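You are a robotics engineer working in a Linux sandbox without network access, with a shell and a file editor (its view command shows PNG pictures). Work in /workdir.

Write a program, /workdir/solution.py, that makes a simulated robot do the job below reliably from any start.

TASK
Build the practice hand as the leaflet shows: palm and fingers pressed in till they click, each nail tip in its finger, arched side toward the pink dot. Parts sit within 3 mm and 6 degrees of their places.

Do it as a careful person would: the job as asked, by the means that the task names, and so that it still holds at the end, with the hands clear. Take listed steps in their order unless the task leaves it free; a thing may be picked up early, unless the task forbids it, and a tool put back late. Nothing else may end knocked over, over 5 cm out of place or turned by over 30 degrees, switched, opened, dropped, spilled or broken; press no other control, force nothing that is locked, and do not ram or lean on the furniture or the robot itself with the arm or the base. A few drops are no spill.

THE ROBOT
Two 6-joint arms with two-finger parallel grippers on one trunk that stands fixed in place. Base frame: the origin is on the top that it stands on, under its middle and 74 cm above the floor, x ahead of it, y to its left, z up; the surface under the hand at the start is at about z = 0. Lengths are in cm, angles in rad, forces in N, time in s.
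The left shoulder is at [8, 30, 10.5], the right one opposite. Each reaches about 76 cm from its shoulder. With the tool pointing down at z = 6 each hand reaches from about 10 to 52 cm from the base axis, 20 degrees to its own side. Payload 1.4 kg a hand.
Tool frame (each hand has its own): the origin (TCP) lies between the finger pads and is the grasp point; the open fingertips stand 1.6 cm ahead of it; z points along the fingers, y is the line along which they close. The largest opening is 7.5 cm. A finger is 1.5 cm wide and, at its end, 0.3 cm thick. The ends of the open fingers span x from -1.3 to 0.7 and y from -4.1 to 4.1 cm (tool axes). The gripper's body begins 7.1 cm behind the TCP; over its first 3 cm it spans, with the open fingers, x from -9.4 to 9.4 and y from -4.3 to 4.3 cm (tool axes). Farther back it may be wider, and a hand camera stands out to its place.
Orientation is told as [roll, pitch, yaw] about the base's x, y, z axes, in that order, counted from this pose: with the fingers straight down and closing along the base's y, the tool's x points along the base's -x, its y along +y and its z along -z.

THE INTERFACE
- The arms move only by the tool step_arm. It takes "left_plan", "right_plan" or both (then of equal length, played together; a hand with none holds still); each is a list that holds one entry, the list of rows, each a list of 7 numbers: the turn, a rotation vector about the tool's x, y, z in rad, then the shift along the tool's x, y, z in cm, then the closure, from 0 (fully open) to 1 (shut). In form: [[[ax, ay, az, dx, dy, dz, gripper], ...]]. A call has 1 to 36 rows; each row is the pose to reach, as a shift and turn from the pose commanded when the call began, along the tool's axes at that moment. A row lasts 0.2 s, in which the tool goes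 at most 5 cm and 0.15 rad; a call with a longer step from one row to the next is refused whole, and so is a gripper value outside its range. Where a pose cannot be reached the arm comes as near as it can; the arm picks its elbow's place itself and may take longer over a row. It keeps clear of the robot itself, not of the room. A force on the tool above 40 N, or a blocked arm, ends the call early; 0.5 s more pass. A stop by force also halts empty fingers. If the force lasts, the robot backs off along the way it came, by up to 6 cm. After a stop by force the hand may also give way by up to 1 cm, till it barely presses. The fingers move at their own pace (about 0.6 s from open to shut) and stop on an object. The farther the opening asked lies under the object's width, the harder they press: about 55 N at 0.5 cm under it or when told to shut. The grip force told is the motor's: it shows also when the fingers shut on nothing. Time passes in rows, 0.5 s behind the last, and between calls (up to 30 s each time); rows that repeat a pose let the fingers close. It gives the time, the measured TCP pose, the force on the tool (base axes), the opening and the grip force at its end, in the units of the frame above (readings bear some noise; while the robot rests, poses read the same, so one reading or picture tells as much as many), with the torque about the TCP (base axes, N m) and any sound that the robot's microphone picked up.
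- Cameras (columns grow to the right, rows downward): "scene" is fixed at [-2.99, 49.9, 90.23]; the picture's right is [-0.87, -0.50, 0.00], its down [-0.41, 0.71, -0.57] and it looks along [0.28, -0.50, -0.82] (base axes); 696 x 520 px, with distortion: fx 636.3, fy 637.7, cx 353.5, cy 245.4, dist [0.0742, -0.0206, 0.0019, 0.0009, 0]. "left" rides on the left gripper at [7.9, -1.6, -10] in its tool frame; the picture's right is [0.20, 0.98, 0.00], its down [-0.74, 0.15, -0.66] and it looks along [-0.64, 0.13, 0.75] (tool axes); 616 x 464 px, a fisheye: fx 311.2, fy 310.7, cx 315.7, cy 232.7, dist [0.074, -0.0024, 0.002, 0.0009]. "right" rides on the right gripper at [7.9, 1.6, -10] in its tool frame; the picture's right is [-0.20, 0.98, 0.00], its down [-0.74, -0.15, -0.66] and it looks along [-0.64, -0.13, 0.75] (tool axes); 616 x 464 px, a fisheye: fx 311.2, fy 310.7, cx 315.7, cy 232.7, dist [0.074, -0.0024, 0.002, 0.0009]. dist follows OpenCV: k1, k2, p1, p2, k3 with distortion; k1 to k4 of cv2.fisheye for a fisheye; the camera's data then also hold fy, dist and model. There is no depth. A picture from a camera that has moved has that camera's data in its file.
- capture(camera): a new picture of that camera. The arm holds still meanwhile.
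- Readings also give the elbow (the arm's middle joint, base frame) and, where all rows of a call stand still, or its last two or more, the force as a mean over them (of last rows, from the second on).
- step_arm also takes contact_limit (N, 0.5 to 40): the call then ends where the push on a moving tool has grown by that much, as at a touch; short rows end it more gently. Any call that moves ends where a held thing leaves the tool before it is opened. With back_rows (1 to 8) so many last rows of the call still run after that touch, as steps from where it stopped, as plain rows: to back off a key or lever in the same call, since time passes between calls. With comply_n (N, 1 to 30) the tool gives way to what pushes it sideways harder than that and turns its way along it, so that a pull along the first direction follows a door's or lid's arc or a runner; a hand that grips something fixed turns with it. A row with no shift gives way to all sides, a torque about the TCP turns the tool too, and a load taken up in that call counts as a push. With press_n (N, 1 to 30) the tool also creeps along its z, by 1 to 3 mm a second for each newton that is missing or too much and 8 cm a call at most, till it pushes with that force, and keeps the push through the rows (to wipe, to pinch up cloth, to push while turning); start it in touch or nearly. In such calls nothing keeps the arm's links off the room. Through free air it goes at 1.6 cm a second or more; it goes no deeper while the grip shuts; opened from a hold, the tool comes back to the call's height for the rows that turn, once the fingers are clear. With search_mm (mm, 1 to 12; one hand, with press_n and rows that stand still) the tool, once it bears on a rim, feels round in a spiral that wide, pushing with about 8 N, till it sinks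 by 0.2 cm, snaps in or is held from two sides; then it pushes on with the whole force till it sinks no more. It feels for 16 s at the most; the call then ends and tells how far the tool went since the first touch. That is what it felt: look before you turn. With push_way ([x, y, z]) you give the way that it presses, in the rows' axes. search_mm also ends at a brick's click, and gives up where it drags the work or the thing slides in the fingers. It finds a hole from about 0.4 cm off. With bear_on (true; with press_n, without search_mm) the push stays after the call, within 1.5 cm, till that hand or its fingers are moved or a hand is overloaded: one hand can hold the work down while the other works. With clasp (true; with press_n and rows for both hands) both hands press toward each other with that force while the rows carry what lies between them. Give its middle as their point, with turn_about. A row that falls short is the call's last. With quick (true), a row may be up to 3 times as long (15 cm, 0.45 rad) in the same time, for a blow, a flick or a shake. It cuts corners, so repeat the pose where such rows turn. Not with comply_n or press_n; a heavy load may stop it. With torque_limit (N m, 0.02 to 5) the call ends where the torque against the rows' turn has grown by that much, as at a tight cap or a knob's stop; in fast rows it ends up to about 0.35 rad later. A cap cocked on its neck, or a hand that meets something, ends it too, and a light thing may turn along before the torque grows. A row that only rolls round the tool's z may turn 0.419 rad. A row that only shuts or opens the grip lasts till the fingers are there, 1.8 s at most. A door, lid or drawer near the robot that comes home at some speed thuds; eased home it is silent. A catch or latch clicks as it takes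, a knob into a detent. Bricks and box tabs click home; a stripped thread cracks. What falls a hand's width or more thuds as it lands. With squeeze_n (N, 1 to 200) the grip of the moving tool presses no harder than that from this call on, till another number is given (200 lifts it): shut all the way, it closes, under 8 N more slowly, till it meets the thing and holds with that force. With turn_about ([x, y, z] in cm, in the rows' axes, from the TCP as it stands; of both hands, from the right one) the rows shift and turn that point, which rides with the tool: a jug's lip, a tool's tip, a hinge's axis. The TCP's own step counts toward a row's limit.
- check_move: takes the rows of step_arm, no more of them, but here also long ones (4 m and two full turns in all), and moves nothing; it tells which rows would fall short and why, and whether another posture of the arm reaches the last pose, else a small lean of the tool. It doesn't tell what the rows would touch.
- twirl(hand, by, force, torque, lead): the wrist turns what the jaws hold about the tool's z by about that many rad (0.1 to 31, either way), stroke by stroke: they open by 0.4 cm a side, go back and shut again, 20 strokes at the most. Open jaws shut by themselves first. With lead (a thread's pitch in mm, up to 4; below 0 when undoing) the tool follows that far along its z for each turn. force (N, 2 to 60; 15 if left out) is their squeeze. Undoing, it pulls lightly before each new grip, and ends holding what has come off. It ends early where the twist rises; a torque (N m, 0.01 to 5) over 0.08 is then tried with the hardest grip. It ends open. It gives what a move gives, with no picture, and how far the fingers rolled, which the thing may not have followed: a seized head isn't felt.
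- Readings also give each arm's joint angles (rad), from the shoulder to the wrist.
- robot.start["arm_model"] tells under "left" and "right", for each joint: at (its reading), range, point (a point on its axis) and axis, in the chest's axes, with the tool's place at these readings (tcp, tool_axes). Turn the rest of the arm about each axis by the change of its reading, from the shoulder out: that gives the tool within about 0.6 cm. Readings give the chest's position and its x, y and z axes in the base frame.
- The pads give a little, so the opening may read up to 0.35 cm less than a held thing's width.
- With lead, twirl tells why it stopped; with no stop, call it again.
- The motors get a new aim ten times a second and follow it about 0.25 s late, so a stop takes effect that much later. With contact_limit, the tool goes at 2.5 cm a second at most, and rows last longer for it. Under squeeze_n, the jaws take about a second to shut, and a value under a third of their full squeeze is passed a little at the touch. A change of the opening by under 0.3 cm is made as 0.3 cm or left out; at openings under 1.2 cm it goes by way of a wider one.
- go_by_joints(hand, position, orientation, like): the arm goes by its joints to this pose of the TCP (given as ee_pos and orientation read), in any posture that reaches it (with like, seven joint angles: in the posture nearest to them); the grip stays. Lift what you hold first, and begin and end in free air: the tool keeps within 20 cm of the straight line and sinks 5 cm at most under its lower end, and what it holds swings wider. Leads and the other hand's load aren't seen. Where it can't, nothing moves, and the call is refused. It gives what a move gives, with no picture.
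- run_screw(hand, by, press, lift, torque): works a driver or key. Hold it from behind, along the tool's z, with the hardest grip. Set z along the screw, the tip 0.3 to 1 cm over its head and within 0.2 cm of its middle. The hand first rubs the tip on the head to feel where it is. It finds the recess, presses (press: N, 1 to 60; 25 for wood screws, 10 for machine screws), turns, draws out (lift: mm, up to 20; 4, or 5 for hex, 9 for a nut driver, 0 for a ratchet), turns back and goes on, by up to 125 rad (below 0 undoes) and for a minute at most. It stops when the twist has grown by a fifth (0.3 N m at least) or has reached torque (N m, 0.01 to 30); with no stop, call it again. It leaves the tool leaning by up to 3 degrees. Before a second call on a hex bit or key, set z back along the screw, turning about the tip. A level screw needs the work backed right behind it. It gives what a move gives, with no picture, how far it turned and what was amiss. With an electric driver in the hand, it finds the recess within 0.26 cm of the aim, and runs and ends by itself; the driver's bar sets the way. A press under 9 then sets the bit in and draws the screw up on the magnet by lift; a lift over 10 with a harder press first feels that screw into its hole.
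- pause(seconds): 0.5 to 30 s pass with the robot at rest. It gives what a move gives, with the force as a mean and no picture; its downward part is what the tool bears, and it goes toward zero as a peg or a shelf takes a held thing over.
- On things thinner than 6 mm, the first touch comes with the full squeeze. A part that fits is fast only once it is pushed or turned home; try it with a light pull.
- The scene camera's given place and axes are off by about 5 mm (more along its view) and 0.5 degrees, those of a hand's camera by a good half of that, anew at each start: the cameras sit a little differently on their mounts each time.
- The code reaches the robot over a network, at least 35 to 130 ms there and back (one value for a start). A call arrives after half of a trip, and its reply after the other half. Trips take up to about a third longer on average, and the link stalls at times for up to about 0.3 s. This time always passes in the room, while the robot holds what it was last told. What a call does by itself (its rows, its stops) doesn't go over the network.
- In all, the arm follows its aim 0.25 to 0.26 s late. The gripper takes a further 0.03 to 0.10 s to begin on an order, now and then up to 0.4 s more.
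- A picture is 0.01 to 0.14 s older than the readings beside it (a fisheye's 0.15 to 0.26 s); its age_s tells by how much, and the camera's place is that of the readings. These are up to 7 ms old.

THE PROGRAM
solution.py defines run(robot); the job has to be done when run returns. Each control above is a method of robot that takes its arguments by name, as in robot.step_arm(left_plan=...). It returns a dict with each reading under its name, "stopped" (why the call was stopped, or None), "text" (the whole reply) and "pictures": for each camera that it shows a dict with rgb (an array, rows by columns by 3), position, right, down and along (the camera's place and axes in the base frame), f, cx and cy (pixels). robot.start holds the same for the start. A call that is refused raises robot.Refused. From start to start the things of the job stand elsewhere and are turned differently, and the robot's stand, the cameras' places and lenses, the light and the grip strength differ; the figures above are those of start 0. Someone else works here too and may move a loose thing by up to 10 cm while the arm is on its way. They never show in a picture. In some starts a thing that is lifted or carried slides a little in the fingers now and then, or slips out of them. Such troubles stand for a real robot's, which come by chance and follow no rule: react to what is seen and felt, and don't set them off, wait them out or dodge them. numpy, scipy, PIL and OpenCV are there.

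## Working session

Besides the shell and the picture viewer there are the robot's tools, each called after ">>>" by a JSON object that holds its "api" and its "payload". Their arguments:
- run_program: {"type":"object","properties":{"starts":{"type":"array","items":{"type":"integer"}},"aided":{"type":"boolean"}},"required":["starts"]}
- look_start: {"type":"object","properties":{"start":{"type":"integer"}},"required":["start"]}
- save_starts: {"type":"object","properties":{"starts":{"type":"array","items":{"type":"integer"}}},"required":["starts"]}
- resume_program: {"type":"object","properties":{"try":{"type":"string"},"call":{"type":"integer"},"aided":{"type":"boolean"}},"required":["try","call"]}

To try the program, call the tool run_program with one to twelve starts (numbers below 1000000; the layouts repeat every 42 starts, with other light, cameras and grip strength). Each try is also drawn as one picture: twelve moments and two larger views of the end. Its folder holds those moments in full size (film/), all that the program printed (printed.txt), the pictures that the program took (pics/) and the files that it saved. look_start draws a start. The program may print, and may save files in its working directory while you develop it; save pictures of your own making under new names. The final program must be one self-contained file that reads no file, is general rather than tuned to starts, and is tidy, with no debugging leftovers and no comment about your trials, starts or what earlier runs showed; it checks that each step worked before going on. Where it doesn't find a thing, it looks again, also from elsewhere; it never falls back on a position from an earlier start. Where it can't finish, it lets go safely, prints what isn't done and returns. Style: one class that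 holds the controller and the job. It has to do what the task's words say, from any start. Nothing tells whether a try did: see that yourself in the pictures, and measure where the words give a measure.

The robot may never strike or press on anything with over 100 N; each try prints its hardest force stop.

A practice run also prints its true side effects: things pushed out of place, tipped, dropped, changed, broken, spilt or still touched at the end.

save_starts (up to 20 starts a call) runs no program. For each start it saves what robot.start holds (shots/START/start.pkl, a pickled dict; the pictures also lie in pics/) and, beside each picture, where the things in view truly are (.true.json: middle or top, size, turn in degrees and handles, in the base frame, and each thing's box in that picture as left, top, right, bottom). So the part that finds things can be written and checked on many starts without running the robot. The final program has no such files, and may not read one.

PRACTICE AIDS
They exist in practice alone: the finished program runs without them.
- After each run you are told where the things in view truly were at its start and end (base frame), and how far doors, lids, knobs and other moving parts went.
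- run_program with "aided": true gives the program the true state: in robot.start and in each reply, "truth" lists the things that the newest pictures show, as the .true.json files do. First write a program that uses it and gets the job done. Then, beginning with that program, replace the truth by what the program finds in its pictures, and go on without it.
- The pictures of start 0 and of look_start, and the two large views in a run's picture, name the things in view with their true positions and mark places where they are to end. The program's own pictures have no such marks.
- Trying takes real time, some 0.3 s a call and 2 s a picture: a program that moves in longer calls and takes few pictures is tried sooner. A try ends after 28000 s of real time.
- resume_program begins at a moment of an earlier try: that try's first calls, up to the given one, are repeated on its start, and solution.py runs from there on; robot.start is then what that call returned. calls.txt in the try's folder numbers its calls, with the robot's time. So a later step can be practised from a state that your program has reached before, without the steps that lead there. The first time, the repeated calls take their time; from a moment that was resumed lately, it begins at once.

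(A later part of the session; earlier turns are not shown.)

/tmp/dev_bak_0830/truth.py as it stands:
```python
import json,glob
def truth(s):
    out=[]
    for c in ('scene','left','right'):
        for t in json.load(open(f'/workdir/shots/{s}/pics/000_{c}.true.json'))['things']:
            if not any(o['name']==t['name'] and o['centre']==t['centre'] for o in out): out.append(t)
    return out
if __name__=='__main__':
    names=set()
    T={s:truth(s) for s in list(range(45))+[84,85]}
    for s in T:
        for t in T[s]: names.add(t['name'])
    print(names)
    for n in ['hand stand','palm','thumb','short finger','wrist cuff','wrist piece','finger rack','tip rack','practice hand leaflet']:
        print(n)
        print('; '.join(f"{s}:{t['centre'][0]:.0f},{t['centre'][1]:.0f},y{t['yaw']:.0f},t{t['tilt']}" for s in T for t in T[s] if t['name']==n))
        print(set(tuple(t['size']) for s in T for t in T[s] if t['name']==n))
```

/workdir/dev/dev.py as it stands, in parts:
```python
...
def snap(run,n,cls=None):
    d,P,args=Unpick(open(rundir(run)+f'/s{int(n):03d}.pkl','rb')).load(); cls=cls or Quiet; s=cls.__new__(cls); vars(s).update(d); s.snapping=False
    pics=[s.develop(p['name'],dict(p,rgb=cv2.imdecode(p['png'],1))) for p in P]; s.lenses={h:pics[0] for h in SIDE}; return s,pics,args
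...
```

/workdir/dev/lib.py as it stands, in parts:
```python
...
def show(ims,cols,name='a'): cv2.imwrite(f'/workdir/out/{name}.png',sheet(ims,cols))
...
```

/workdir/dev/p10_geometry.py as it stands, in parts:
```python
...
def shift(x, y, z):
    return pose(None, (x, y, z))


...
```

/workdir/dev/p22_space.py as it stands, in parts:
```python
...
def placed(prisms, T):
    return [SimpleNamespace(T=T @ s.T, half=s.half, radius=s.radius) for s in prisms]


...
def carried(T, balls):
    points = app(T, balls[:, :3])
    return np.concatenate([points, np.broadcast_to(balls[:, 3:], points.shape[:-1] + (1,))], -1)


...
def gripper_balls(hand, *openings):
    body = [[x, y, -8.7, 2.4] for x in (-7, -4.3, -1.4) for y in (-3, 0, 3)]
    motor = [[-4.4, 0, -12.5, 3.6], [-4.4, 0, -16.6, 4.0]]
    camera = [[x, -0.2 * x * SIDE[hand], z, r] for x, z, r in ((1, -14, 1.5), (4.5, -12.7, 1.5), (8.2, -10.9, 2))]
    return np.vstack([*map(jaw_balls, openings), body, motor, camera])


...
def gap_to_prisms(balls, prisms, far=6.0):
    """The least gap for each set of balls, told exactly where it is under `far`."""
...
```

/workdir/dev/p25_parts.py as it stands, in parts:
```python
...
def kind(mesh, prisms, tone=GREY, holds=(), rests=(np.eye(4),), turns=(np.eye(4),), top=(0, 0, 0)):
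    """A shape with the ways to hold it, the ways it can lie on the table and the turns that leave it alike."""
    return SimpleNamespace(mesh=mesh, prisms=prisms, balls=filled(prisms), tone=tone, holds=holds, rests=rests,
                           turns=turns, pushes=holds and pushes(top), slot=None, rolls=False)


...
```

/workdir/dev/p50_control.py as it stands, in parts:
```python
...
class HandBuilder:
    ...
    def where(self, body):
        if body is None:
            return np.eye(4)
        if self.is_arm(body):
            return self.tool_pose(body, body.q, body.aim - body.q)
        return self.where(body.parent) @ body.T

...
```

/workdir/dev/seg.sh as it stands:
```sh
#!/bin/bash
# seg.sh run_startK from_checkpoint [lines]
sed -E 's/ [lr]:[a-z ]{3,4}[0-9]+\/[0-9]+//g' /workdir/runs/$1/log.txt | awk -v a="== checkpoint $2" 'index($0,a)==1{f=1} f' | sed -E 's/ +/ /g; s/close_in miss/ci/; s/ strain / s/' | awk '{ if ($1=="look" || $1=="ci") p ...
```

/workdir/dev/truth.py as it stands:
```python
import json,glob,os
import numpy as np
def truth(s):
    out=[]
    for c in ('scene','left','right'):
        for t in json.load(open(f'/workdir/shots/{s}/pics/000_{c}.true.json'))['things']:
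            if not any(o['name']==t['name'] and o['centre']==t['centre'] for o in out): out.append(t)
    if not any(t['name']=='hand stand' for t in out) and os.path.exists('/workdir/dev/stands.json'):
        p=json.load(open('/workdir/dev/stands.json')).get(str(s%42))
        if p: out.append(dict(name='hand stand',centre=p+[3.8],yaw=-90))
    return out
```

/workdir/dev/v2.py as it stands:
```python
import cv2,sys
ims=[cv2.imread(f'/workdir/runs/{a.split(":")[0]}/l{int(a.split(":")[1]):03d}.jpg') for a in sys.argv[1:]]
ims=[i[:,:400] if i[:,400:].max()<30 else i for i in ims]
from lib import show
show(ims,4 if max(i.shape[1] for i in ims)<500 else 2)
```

View /workdir/out/a.png

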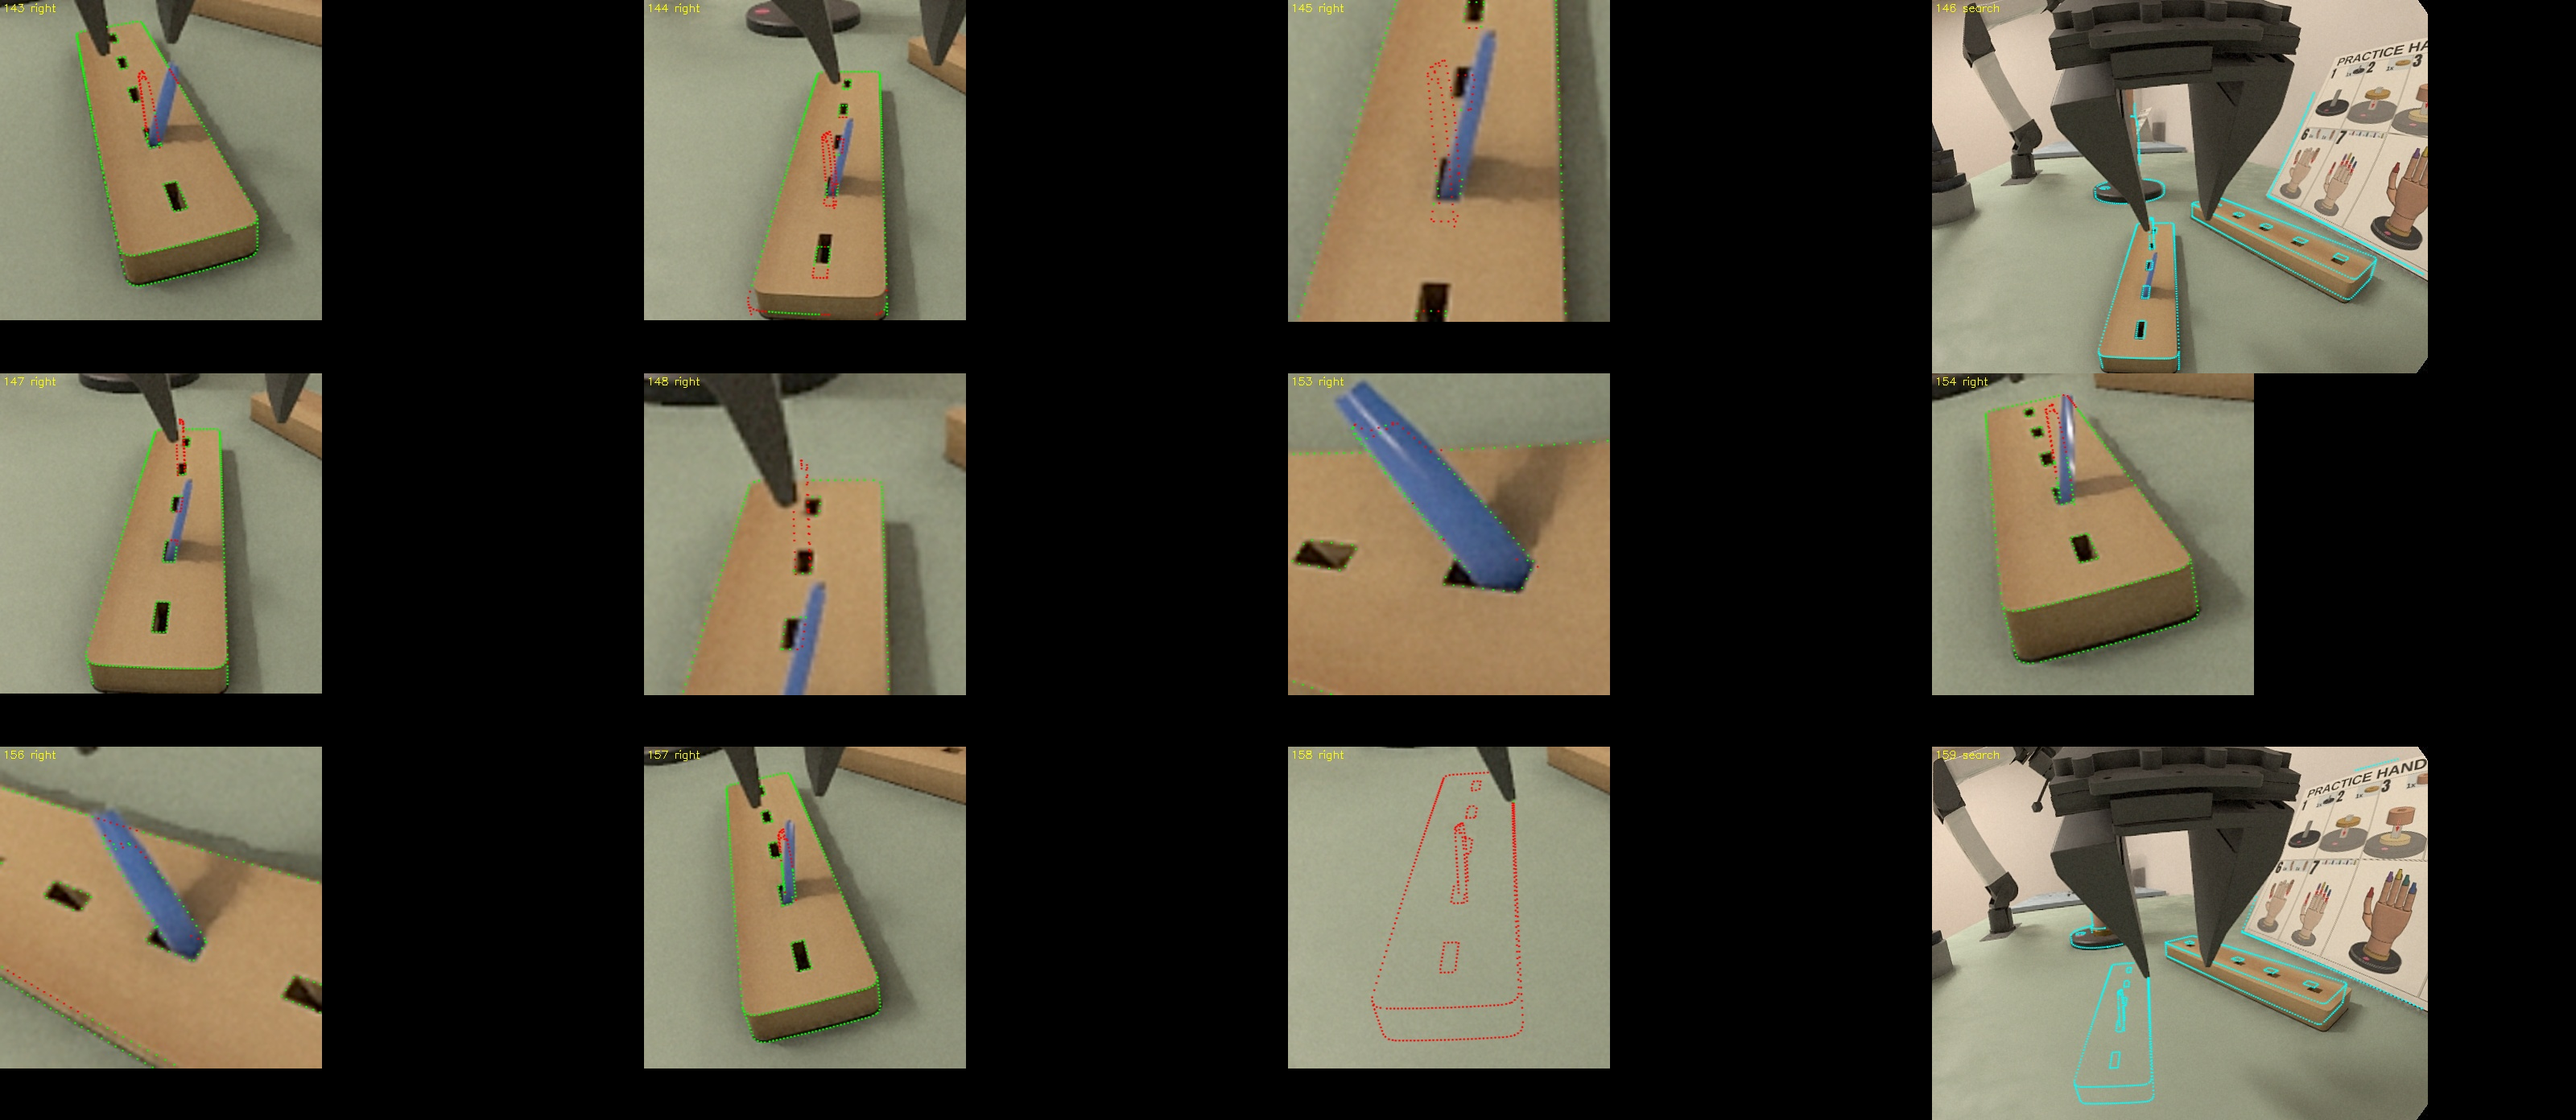

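```bash
cd /workdir/dev; W=420 ./seg.sh 034_start87 short 40 | grep -v "^ *peck\|^ *down\|square"; grep "look.*tip ra" ../runs/034_start87/log.txt | head -8
```

```text
== checkpoint short finger: call 566 t=1161
 look 117 tip ra q0.82 try0 s5; look 118 red na q0.61 try6 s1;pick red nail left 1.4 tool z [ 0.643 0. -0.766] y [0. 1. 0.]
 look 119 tip ra q0.83 try0 s15; ci 2.2 [-2.028 1.469 -2.428]; ci 2.2 [0.38 1.808 0.401]; ci 0 [ 1.316 -0.508 0.164]; grasp width 0.16 0.32
held 1.3 False
 look 120 red na q0.75 try0 s8; look 121 red na q0.74 try6 s6; peck 0 miss ( 0.7 0.9 -0.3| 0.2 0.1 -0.1) off ( 0.7 -1.4 3.6| 0.3 0.2 -0.1)
 look 122 red na q0.72 try6 s9; peck 1 miss ( 0.3 1.0 -0.6| 0.2 -0.1 -0.1) off ( 0.3 0.6 -7.1|-0.1 -0.3 -0.4)
 look 123 red na q0.69 try6 s22; down ( -0.1 0.5 0.1| 0.2 -0.2 -0.7)
 look 124 red na q0.74 try0 s21; released ( -0.1 0.3 0.1|-0.3 -0.7 -1.6) []
== checkpoint red nail: call 608 t=1265
pick purple nail right 1.3 tool z [-0.643 0. -0.766] y [ 0. -1. 0.]
 look 125 tip ra q0.83 try0 s17; ci 2.2 [ 0.223 -0.63 -0.772]; ci 0 [-0.621 0.564 -0.067]; grasp width 0.16 0.32
held 1.0 False
 look 126 purple q0.77 try0 s13; look 127 purple q0.78 try0 s16; peck 0 miss ( 0.2 0.5 -1.9|-0.3 -0.3 -0.2) off ( -0.2 -1.9 2.1|-0.2 -0.1 0.0)
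 look 128 purple q0.75 try0 s24; peck 1 miss ( -0.2 -0.0 -1.1|-0.4 -0.2 0.4) off ( 0.3 0.1 -7.8|-0.5 -0.5 0.4)
 look 129 purple q0.74 try0 s7; down ( -0.3 0.3 0.7|-0.1 0.3 0.3)
 look 130 purple q0.78 try0 s7; released ( -0.4 0.1 -0.0|-0.3 -0.1 -0.8) []
== checkpoint purple nail: call 643 t=1333
pick yellow nail right 1.2 tool z [-0.643 0. -0.766] y [ 0. -1. 0.]
 look 131 tip ra q0.83 try1 s41; ci 2.2 [-0.513 -1.007 -1.338]; ci 0 [-0.023 -0.148 0.242]; grasp width 0.18 0.32
held 1.1 False
 look 132 yellow q0.78 try0 s11; look 133 yellow q0.77 try6 s7; peck 0 miss ( -0.3 1.0 -1.7|-0.3 -0.2 -0.0) off ( -0.5 -1.7 2.4|-0.2 0.1 0.4)
 look 134 yellow q0.76 try6 s23; peck 1 miss ( -1.0 0.1 0.4|-0.2 0.1 0.2) off ( -0.5 0.1 -6.1|-0.4 -0.7 0.3)
 look 135 yellow q0.76 try0 s8; down ( -0.5 0.2 2.7| 0.3 0.1 0.5)
 look 136 yellow q0.79 try0 s16; released ( -0.2 -0.2 0.1|-0.6 -0.4 -1.2) []
== checkpoint yellow nail: call 677 t=1394
pick teal nail right 1.2 tool z [-0.574 0. -0.819] y [ 0. -1. 0.]
 look 137 tip ra q0.79 try6 s24; ci 2.2 [-0.356 -0.181 -1.229]; ci 0 [ 0.187 -0.147 0.583]; grasp width 0.16 0.32
held 1.1 False
 look 138 teal n q0.72 try0 s14; look 139 teal n q0.76 try0 s9; peck 0 miss ( -0.9 0.8 -1.4|-0.2 -0.1 0.1) off ( -0.9 -1.5 2.5|-0.4 -0.6 0.6)
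 look 140 teal n q0.70 try6 s16; peck 1 miss ( 0.5 -0.1 -0.8|-0.4 -0.3 0.1) off ( 0.3 0.2 -7.3|-0.3 -0.2 0.2)
 look 141 teal n q0.71 try0 s8; down ( -0.1 0.3 0.2| 0.1 0.3 0.4)
 look 142 teal n q0.75 try0 s15; released ( 0.0 -0.0 -0.2|-1.2 0.1 -0.0) []
== checkpoint teal nail: call 711 t=1456
pick blue nail right 1.2 tool z [-0.574 0. -0.819] y [ 0. -1. 0.]
 look 143 tip ra q0.83 try0 s10; ci 2.2 [-1.012 0.044 -0.249]; ci 0 [0.128 3.624 0.359]; ci 0 [-3.594 -5.084 -5.69 ]; ci 0 [ 3.244 3.416 -0.305]; ci 0 [-0.323 -0.702 -1.162]; grasp width 0.0 0.32
blue nail: the jaws didn't close on the blue nail
 look 144 tip ra q0.66 try6 s33; look 145 blue n q0.09 try6 s5; search 146 tip r+2.0/76,1.6/56
 look 147 tip ra q0.80 try0 s4; look 148 blue n q0.12 try6 s1; look 149 tip ra q0.80 try6 s6; look 150 blue n q0.04 try6 s1; search 151 tip r+2.0/76,0.5/2
 look 152 tip ra q0.82 try0 s1; look 153 blue n q0.65 try6 s28;pick blue nail right 2.5 tool z [-0.707 0. -0.707] y [ 0. -1. 0.]
 look 154 tip ra q0.81 try0 s2; ci 2.2 [ 0.41 -0.865 -0.299]; ci 0 [-2.355 1.084 -2.952]; ci 0 [ 0.469 -0.256 0.337]; grasp width 0.0 0.32
      look 117 tip ra q0.82 try0 strain 5 r:tip 84/284 r:teal62/65 r:red 65/69 r:blue57/87 r:purp77/57
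      look 119 tip ra q0.83 try0 strain 15 l:tip 84/318 l:yell76/69 l:teal80/81 l:red 77/65 l:blue80/45 l:purp84/16
      look 125 tip ra q0.83 try0 strain 17 r:tip 85/239 r:blue24/45 r:purp44/68
      look 131 tip ra q0.83 try1 strain 41 r:tip 86/223 r:yell52/68 r:teal46/66 r:blue76/31
      look 137 tip ra q0.79 try6 strain 24 r:tip 81/253 r:teal77/55 r:blue6/67
      look 143 tip ra q0.83 try0 strain 10 r:tip 84/341 r:blue12/65
      look 144 tip ra q0.66 try6 strain 33 r:tip 68/263 r:blue10/69
      look 147 tip ra q0.80 try0 strain 4 r:tip 82/271 r:blue13/44
```

```bash
cd /workdir/dev; python v2.py 034_start87:117 034_start87:119 034_start87:125 034_start87:131 034_start87:137 034_start87:143; grep "tip ra" ../runs/03[34]*/log.txt | grep -o "[lr]:\(blue\|purp\|red \|teal\|yell\)[0-9]*/[0-9]*" | awk -F'[:/]' '{s=substr($2,5); b=int(s/10); c[b]++} END {for (k in c) print k*10, c[k]}' | sort -n
```

```text
0 9
10 4
20 4
30 3
40 8
50 10
60 29
70 171
80 108
```

View /workdir/out/a.png

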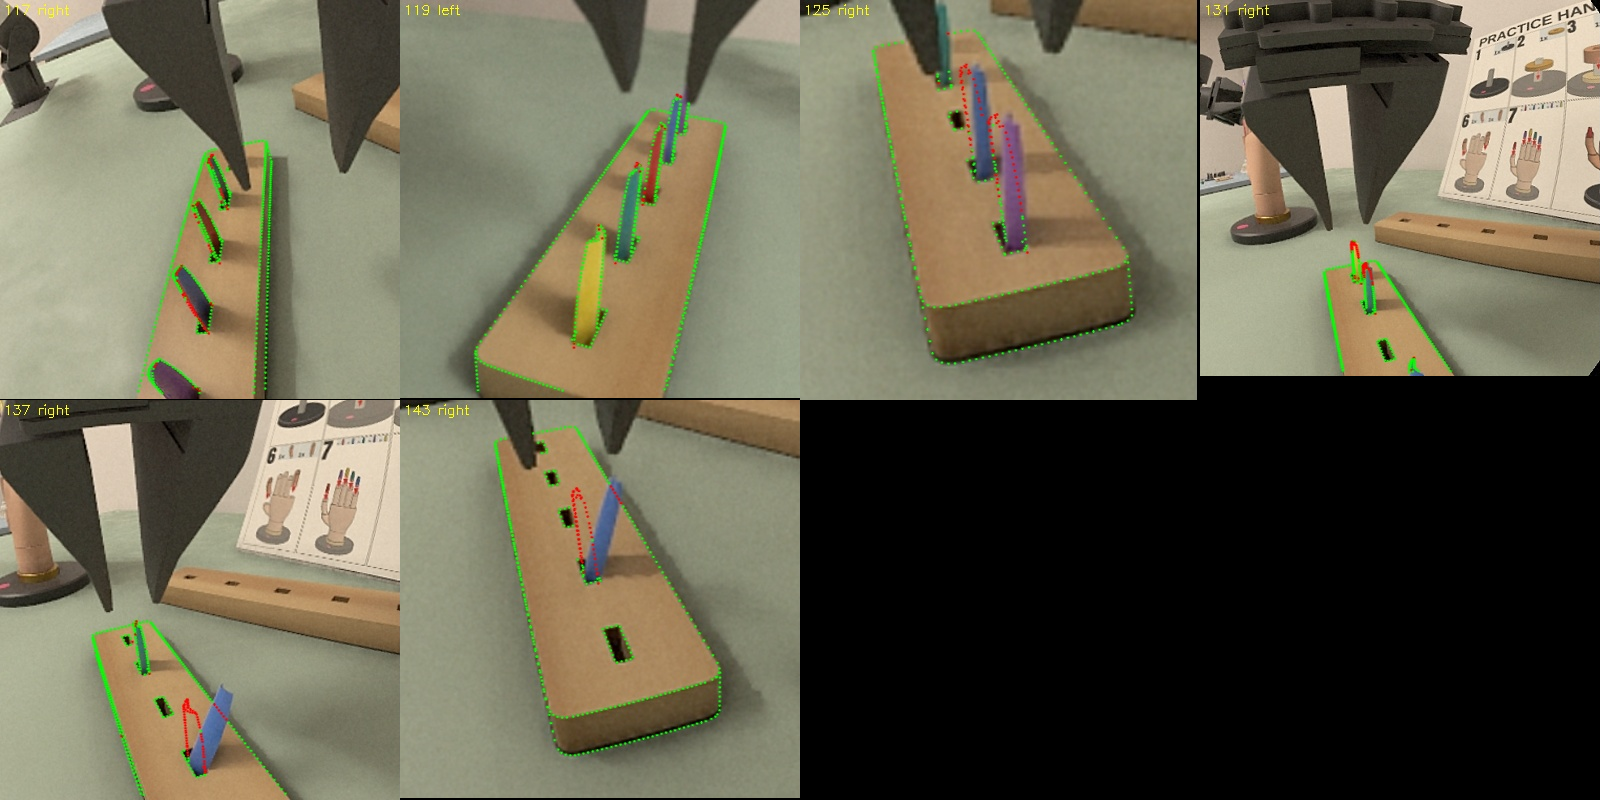

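```bash
cd /workdir/dev; cat > q1.py <<'E'
from dev import *
s,pics,args=snap('034_start87',131)
arm=s.arms['right']; T=s.where(arm)@shift(0,0,4)
for n in ('yellow nail','teal nail','blue nail'):
    t=s.things[n]; top=app(s.where(t),[0,0,3.52]); print(n,'top in tool frame',app(inv(T),top).round(2))
    print(' gap',gap_to_prisms(carried(T,gripper_balls('right',1.62)),placed(t.kind.prisms,s.where(t))))
E
python q1.py; python - <<'E'
import cv2,glob
im=cv2.imread('/workdir/runs/034_start87/film.png'); print(im.shape)
print(sorted(glob.glob('/workdir/runs/034_start87/film/*'))); print(len(glob.glob('/workdir/runs/034_start87/pics/*')))
E
grep -n "nail" ../runs/034_start87/log.txt | grep "^[0-9]*:pick"; cat ../runs/034_start87/calls.txt | sed -n 643,660p
```

```text
yellow nail top in tool frame [-0.09 -0.21  0.65]
 gap 0.44075994622457637
teal nail top in tool frame [ 2.55 -0.22 -1.53]
 gap 1.6422614201794041
blue nail top in tool frame [ 7.79 -0.26 -5.9 ]
 gap 2.9580504698098666
(1000, 1280, 3)
['/workdir/runs/034_start87/film/00_0s.png', '/workdir/runs/034_start87/film/01_51s.png', '/workdir/runs/034_start87/film/02_104s.png', '/workdir/runs/034_start87/film/03_197s.png', '/workdir/runs/034_start87/film/04_310s.png', '/workdir/runs/034_start87/film/05_484s.png', '/workdir/runs/034_start87/film/06_751s.png', '/workdir/runs/034_start87/film/07_927s.png', '/workdir/runs/034_start87/film/08_1150s.png', '/workdir/runs/034_start87/film/09_1420s.png', '/workdir/runs/034_start87/film/10_1746s.png', '/workdir/runs/034_start87/film/11_2074s.png']
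576
268:pick red nail left 1.4 tool z [ 0.643  0.    -0.766] y [0. 1. 0.]
285:pick purple nail right 1.3 tool z [-0.643  0.    -0.766] y [ 0. -1.  0.]
301:pick yellow nail right 1.2 tool z [-0.643  0.    -0.766] y [ 0. -1.  0.]
317:pick teal nail right 1.2 tool z [-0.574  0.    -0.819] y [ 0. -1.  0.]
333:pick blue nail right 1.2 tool z [-0.574  0.    -0.819] y [ 0. -1.  0.]
352:pick blue nail right 2.5 tool z [-0.707  0.    -0.707] y [ 0. -1.  0.]
361:pick blue nail right 3.5 tool z [-0.5    0.    -0.866] y [ 0. -1.  0.]
643 1333.2 s capture
644 1337.0 s step_arm
645 1338.2 s pause
646 1338.3 s capture
647 1342.6 s step_arm
648 1343.8 s pause
649 1348.2 s step_arm
650 1349.5 s pause
651 1352.3 s step_arm
652 1353.5 s step_arm
653 1356.0 s step_arm
654 1358.0 s step_arm
655 1361.8 s step_arm
656 1364.7 s step_arm
657 1366.0 s pause
658 1366.1 s capture
659 1366.2 s capture
660 1368.7 s step_arm
```

```bash
cd /workdir/dev; cat > q1.py <<'E'
from dev import *
ims=[]
for n in (125,131,137):
    s,pics,args=snap('034_start87',n); ims.append(cv2.resize(pics[0]['rgb'][:,:,::-1] if 0 else pics[0]['rgb'],None,fx=1.3,fy=1.3)[:,:,::-1].copy())
show(ims,3)
E
python q1.py; ls ../runs/034_start87/pics | sed -n '270,300p' | tr '\n' ' '
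```

```text
409_left.png 413_left.json 413_left.png 424_left.json 424_left.png 427_left.json 427_left.png 430_right.json 430_right.png 431_left.json 431_left.png 444_right.json 444_right.png 445_left.json 445_left.png 448_right.json 448_right.png 452_left.json 452_left.png 453_right.json 453_right.png 464_left.json 464_left.png 465_right.json 465_right.png 469_left.json 469_left.png 472_right.json 472_right.png 473_left.json 473_left.png 
```

View /workdir/out/a.png

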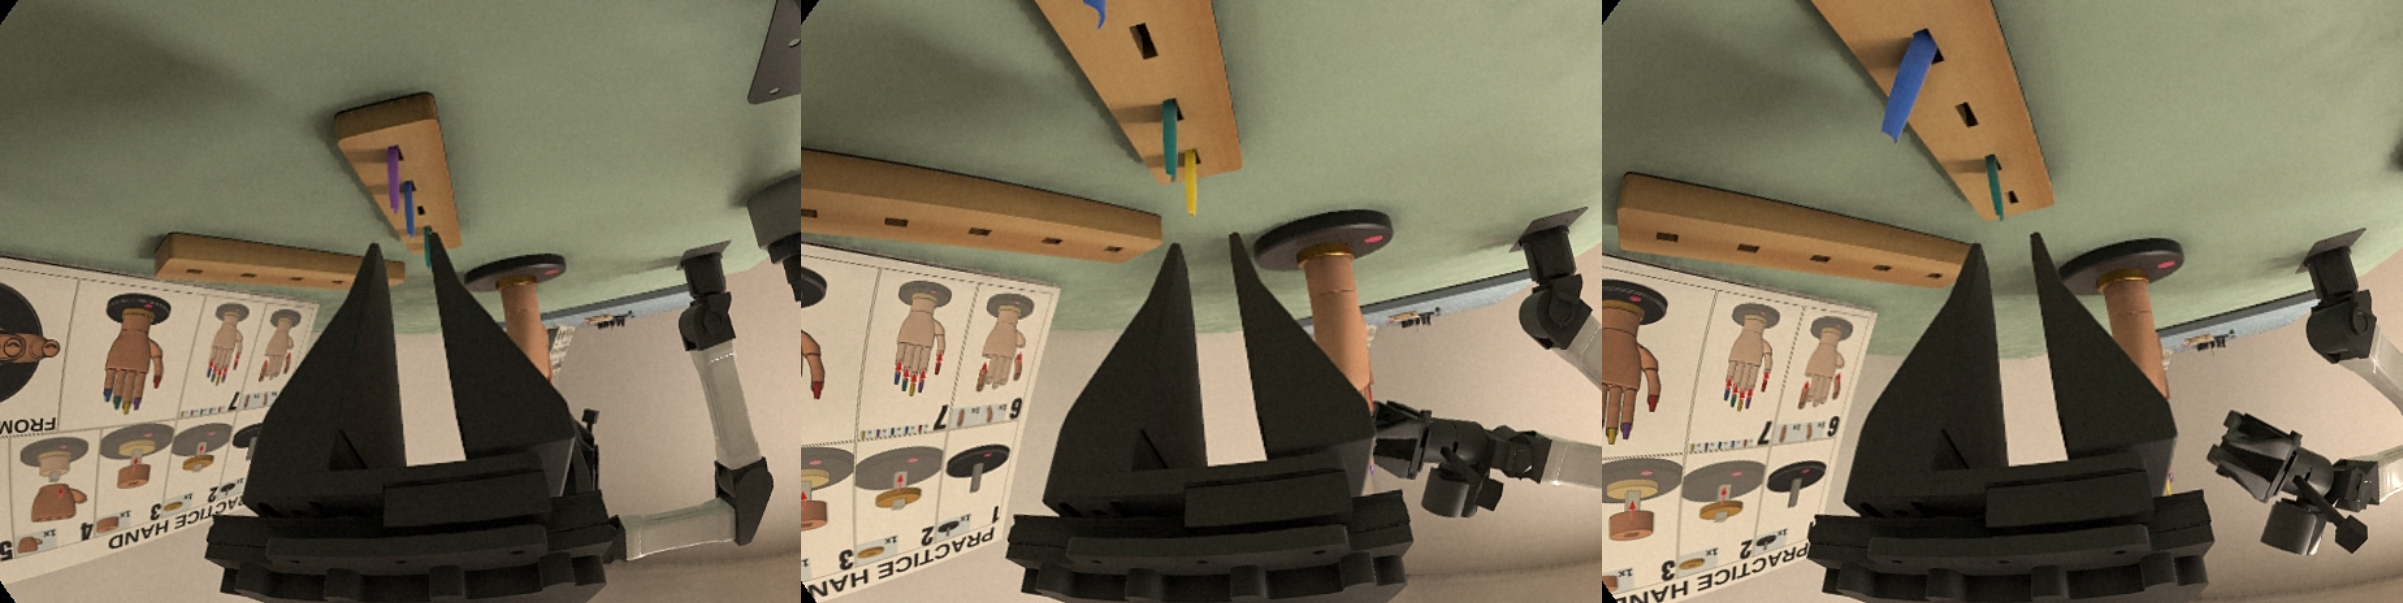

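```bash
cd /workdir/runs; for r in 03[34]*; do echo "$r $(grep "look.*tip ra" $r/log.txt | head -8 | sed -E 's/.*strain ([0-9]+) [lr]:tip [0-9]+\/[0-9]+/ |s\1/; s/[lr]:([a-z])[a-z ]{3}([0-9]+)\/[0-9]+/\1\2/g' | tr -d '\n')"; done; cd ../dev;  W=420 ./seg.sh 034_start93 short 24
```

```text
033_start11  |s6 y80 t77 r79 b80 p83 |s11 y65 t68 r78 b72 p74 |s5 b65 p77 |s11 y76 t76 b77 |s6 t15 b21 |s27 t72 b72 |s27 t77 b70 |s4 b37
033_start14  |s9 y80 t60 r60 b51 p70 |s7 y72 t71 r77 b75 p71 |s3 b50 p56 |s7 y73 t67 b76 |s13 t67 b70 |s4 b71
033_start36  |s6 y72 t68 r72 b63 p74 |s7 y77 t76 r81 b81 p78 |s3 t71 b84 p80 |s10 y76 t65 b68 |s13 t65 b72 |s17 b67
033_start43  |s4 y81 t80 r83 b83 p81 |s3 y78 t75 r78 b83 p80 |s2 b46 p63 |s9 b67 p78 |s4 b67 p78 |s4 y79 t79 b77 |s2 t77 b80 |s4 b78
033_start46  |s5 y78 t70 r77 b81 p82 |s28 y76 t74 r81 b82 p78 |s47 t63 b47 p60 |s15 y78 t76 b78 |s7 t76 b76 |s3 b76
033_start47  |s18 y76 t73 r77 b77 p77 |s5 y79 t78 r79 b56 |s12 y81 t66 b82 p84 |s3 y79 t20 b85 |s13 t80 b81 |s3 b77
033_start49  |s4 y77 t76 r79 b76 |s6 y82 t83 r83 b83 p79 |s3 t80 b84 p81 |s4 y83 t83 b82 |s3 t76 b81 |s2 b80
033_start55  |s2 y77 t73 r78 b78 p77 |s6 y81 t82 r83 b85 p82 |s4 y82 t77 b83 p84 |s2 y82 t82 b84 |s2 t83 b84 |s1 b84
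034_start100  |s4 y79 t76 r77 b71 p78 |s7 y83 t83 r82 b83 p80 |s3 y80 t79 b86 p83 |s2 y82 t82 b84 |s4 t73 b78 |s5 b75
034_start101  |s7 y78 t72 r79 b81 p79 |s7 y77 t74 r77 b83 p78 |s3 t68 b81 p81 |s1 y81 t75 b82 |s14 t78 b76 |s24 b48
034_start102  |s8 y77 t70 r77 b86 p80 |s6 y78 t75 r80 b86 |s2 b56 p65 |s18 y80 t79 b81 |s27 t71 b76 |s26 b49
034_start104  |s5 y79 t71 r78 b81 p82 |s5 y69 t74 r76 b76 p74 |s3 b65 p77 |s6 y80 t77 b72 |s7 t79 b73 |s10 b50
034_start86 
034_start87  |s5 t62 r65 b57 p77 |s15 y76 t80 r77 b80 p84 |s17 b24 p44 |s41 y52 t46 b76 |s24 t77 b6 |s10 b12 |s33 b10 |s4 b13
034_start90  |s9 y73 t68 r75 b74 p74 |s6 y76 t76 r81 b79 p81 |s5 t72 b81 p82 |s20 y77 t80 b75 |s5 t75 b75 |s2 b74
034_start92 
034_start93  |s39 y79 t74 r76 b76 p77 |s31 y73 t72 r75 b83
034_start94  |s4 y75 t72 r75 b84 p81 |s15 y79 t64 r83 b83 p84 |s18 y83 t80 b83 p83 |s4 y83 t83 b81 |s5 t42 b35 |s1 b84
034_start96  |s4 y75 t73 r78 b73 |s3 y75 t75 r78 b78 p75 |s5 b73 p77 |s6 y79 t76 b2 |s5 t75 b5 |s24 b53
034_start99  |s4 y74 t74 r80 b75 p75 |s6 y78 t82 r83 b82 p82 |s8 t73 b79 p54 |s5 y81 t83 b83 |s3 t78 b78 |s2 b79
== checkpoint short finger: call 479 t=930
 look 97 tip ra q0.84 try2 s39; look 98 red na q0.70 try0 s5;pick red nail left 1.1 tool z [ 0.574 0. -0.819] y [0. 1. 0.]
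 look 99 tip ra q0.82 try1 s31; ci 2.2 [-1.747 1.987 -1.318]; ci 0 [-0.265 0.917 -0.451]; grasp width 0.16 0.32
held 1.0 False
 look 100 red na q0.32 try34 s20;red nail: the red nail doesn't show in the jaws
held 2.5 False
 look 101 red na q0.32 try34 s53;red nail: the red nail doesn't show in the jaws
held 4.0 False
 look 102 red na q0.27 try34 s118;red nail: the red nail doesn't show in the jaws
 search 103 red n+2.1/73,2.1/73
 search 104 red n+2.2/77,2.2/77
 look 105 red na q0.77 try0 s2;pick red nail left 6.4 tool z [0. 1. 0.] y [1. 0. 0.]
 look 106 red na q0.68 try0 s13; ci 2.2 [-1.117 -0.623 -0.321]; ci 0 [ 1.221 0.831 -0.63 ]; ! 535 step_arm stopped in row 2 (left hand): the force on the tool passed its limit at 40 N (the readings are from after the stop); the commanded pose is now the measured one {'stopped in row 2 (left hand)': 'the force on the tool passed its limit at 40 N (the readings are from after the stop); the commanded pose is now the me
 grasp width 0.23 1.2
red nail: the jaws didn't close on the red nail
 search 107 red n+1.9/71,1.9/68
 look 108 red na q0.70 try0 s1;pick red nail left 11.1 tool z [ 0. -1. 0.] y [-1. 0. 0.]
 look 109 red na q0.73 try0 s3; ci 2.2 [ 0.186 -0.582 1.014]; ci 0 [-0.417 0.16 -1.147]; grasp width 0.23 1.2
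red nail: the jaws didn't close on the red nail
 search 110 red n+2.0/71,2.0/69
 look 111 red na q0.72 try0 s0;pick red nail left 12.4 tool z [ 0. -1. 0.] y [-1. 0. 0.]
 look 112 red na q0.74 try0 s3; ci 2.2 [-1.138 0.059 0.474]; ci 0 [ 0.706 0.112 -1.218]; grasp width 0.23 1.2
red nail: the jaws didn't close on the red nail
 search 113 red n+1.6/61,1.6/57
```

```bash
cd /workdir/dev; f(){ grep "look.*tip ra" ../runs/$1/log.txt | sed -n "$2p" | awk -v r=$1 '{printf "%s:%s ", r,$2}'; }; python v2.py $(f 034_start96 3,6) $(f 033_start11 4,7) $(f 033_start47 3,5) $(f 034_start94 5) $(f 034_start93 2) 034_start93:100 034_start93:101 034_start93:102 | tail -1; grep "^pick.*nail" ../runs/034_start96/log.txt ../runs/033_start11/log.txt ../runs/033_start47/log.txt| cut -d: -f2
```

```text
pick red nail left 1.6 tool z [ 0.574  0.    -0.819] y [0. 1. 0.]
pick purple nail right 2.5 tool z [-0.643  0.    -0.766] y [ 0. -1.  0.]
pick yellow nail right 1.3 tool z [-0.707  0.    -0.707] y [ 0. -1.  0.]
pick teal nail right 1.3 tool z [-0.643  0.    -0.766] y [ 0. -1.  0.]
pick blue nail right 1.3 tool z [-0.574  0.    -0.819] y [ 0. -1.  0.]
pick red nail right 1.2 tool z [-0.423  0.    -0.906] y [ 0. -1.  0.]
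pick purple nail right 8.1 tool z [ 0.259  0.    -0.966] y [0. 1. 0.]
pick yellow nail right 1.7 tool z [-0.707  0.    -0.707] y [ 0. -1.  0.]
pick teal nail right 2.1 tool z [-0.643  0.    -0.766] y [0. 1. 0.]
pick teal nail right 2.1 tool z [-0.643  0.    -0.766] y [ 0. -1.  0.]
pick blue nail right 8.7 tool z [ 0.259  0.    -0.966] y [ 0. -1.  0.]
pick blue nail right 8.7 tool z [ 0.259  0.    -0.966] y [0. 1. 0.]
pick red nail left 1.6 tool z [ 0.819  0.    -0.574] y [0. 1. 0.]
pick purple nail right 4.4 tool z [ 0.     0.5   -0.866] y [-1.  0.  0.]
pick yellow nail left 1.3 tool z [ 0.707  0.    -0.707] y [0. 1. 0.]
pick teal nail right 4.8 tool z [ 0.     0.766 -0.643] y [-1.  0.  0.]
pick blue nail right 5.3 tool z [ 0.     0.5   -0.866] y [-1.  0.  0.]
```

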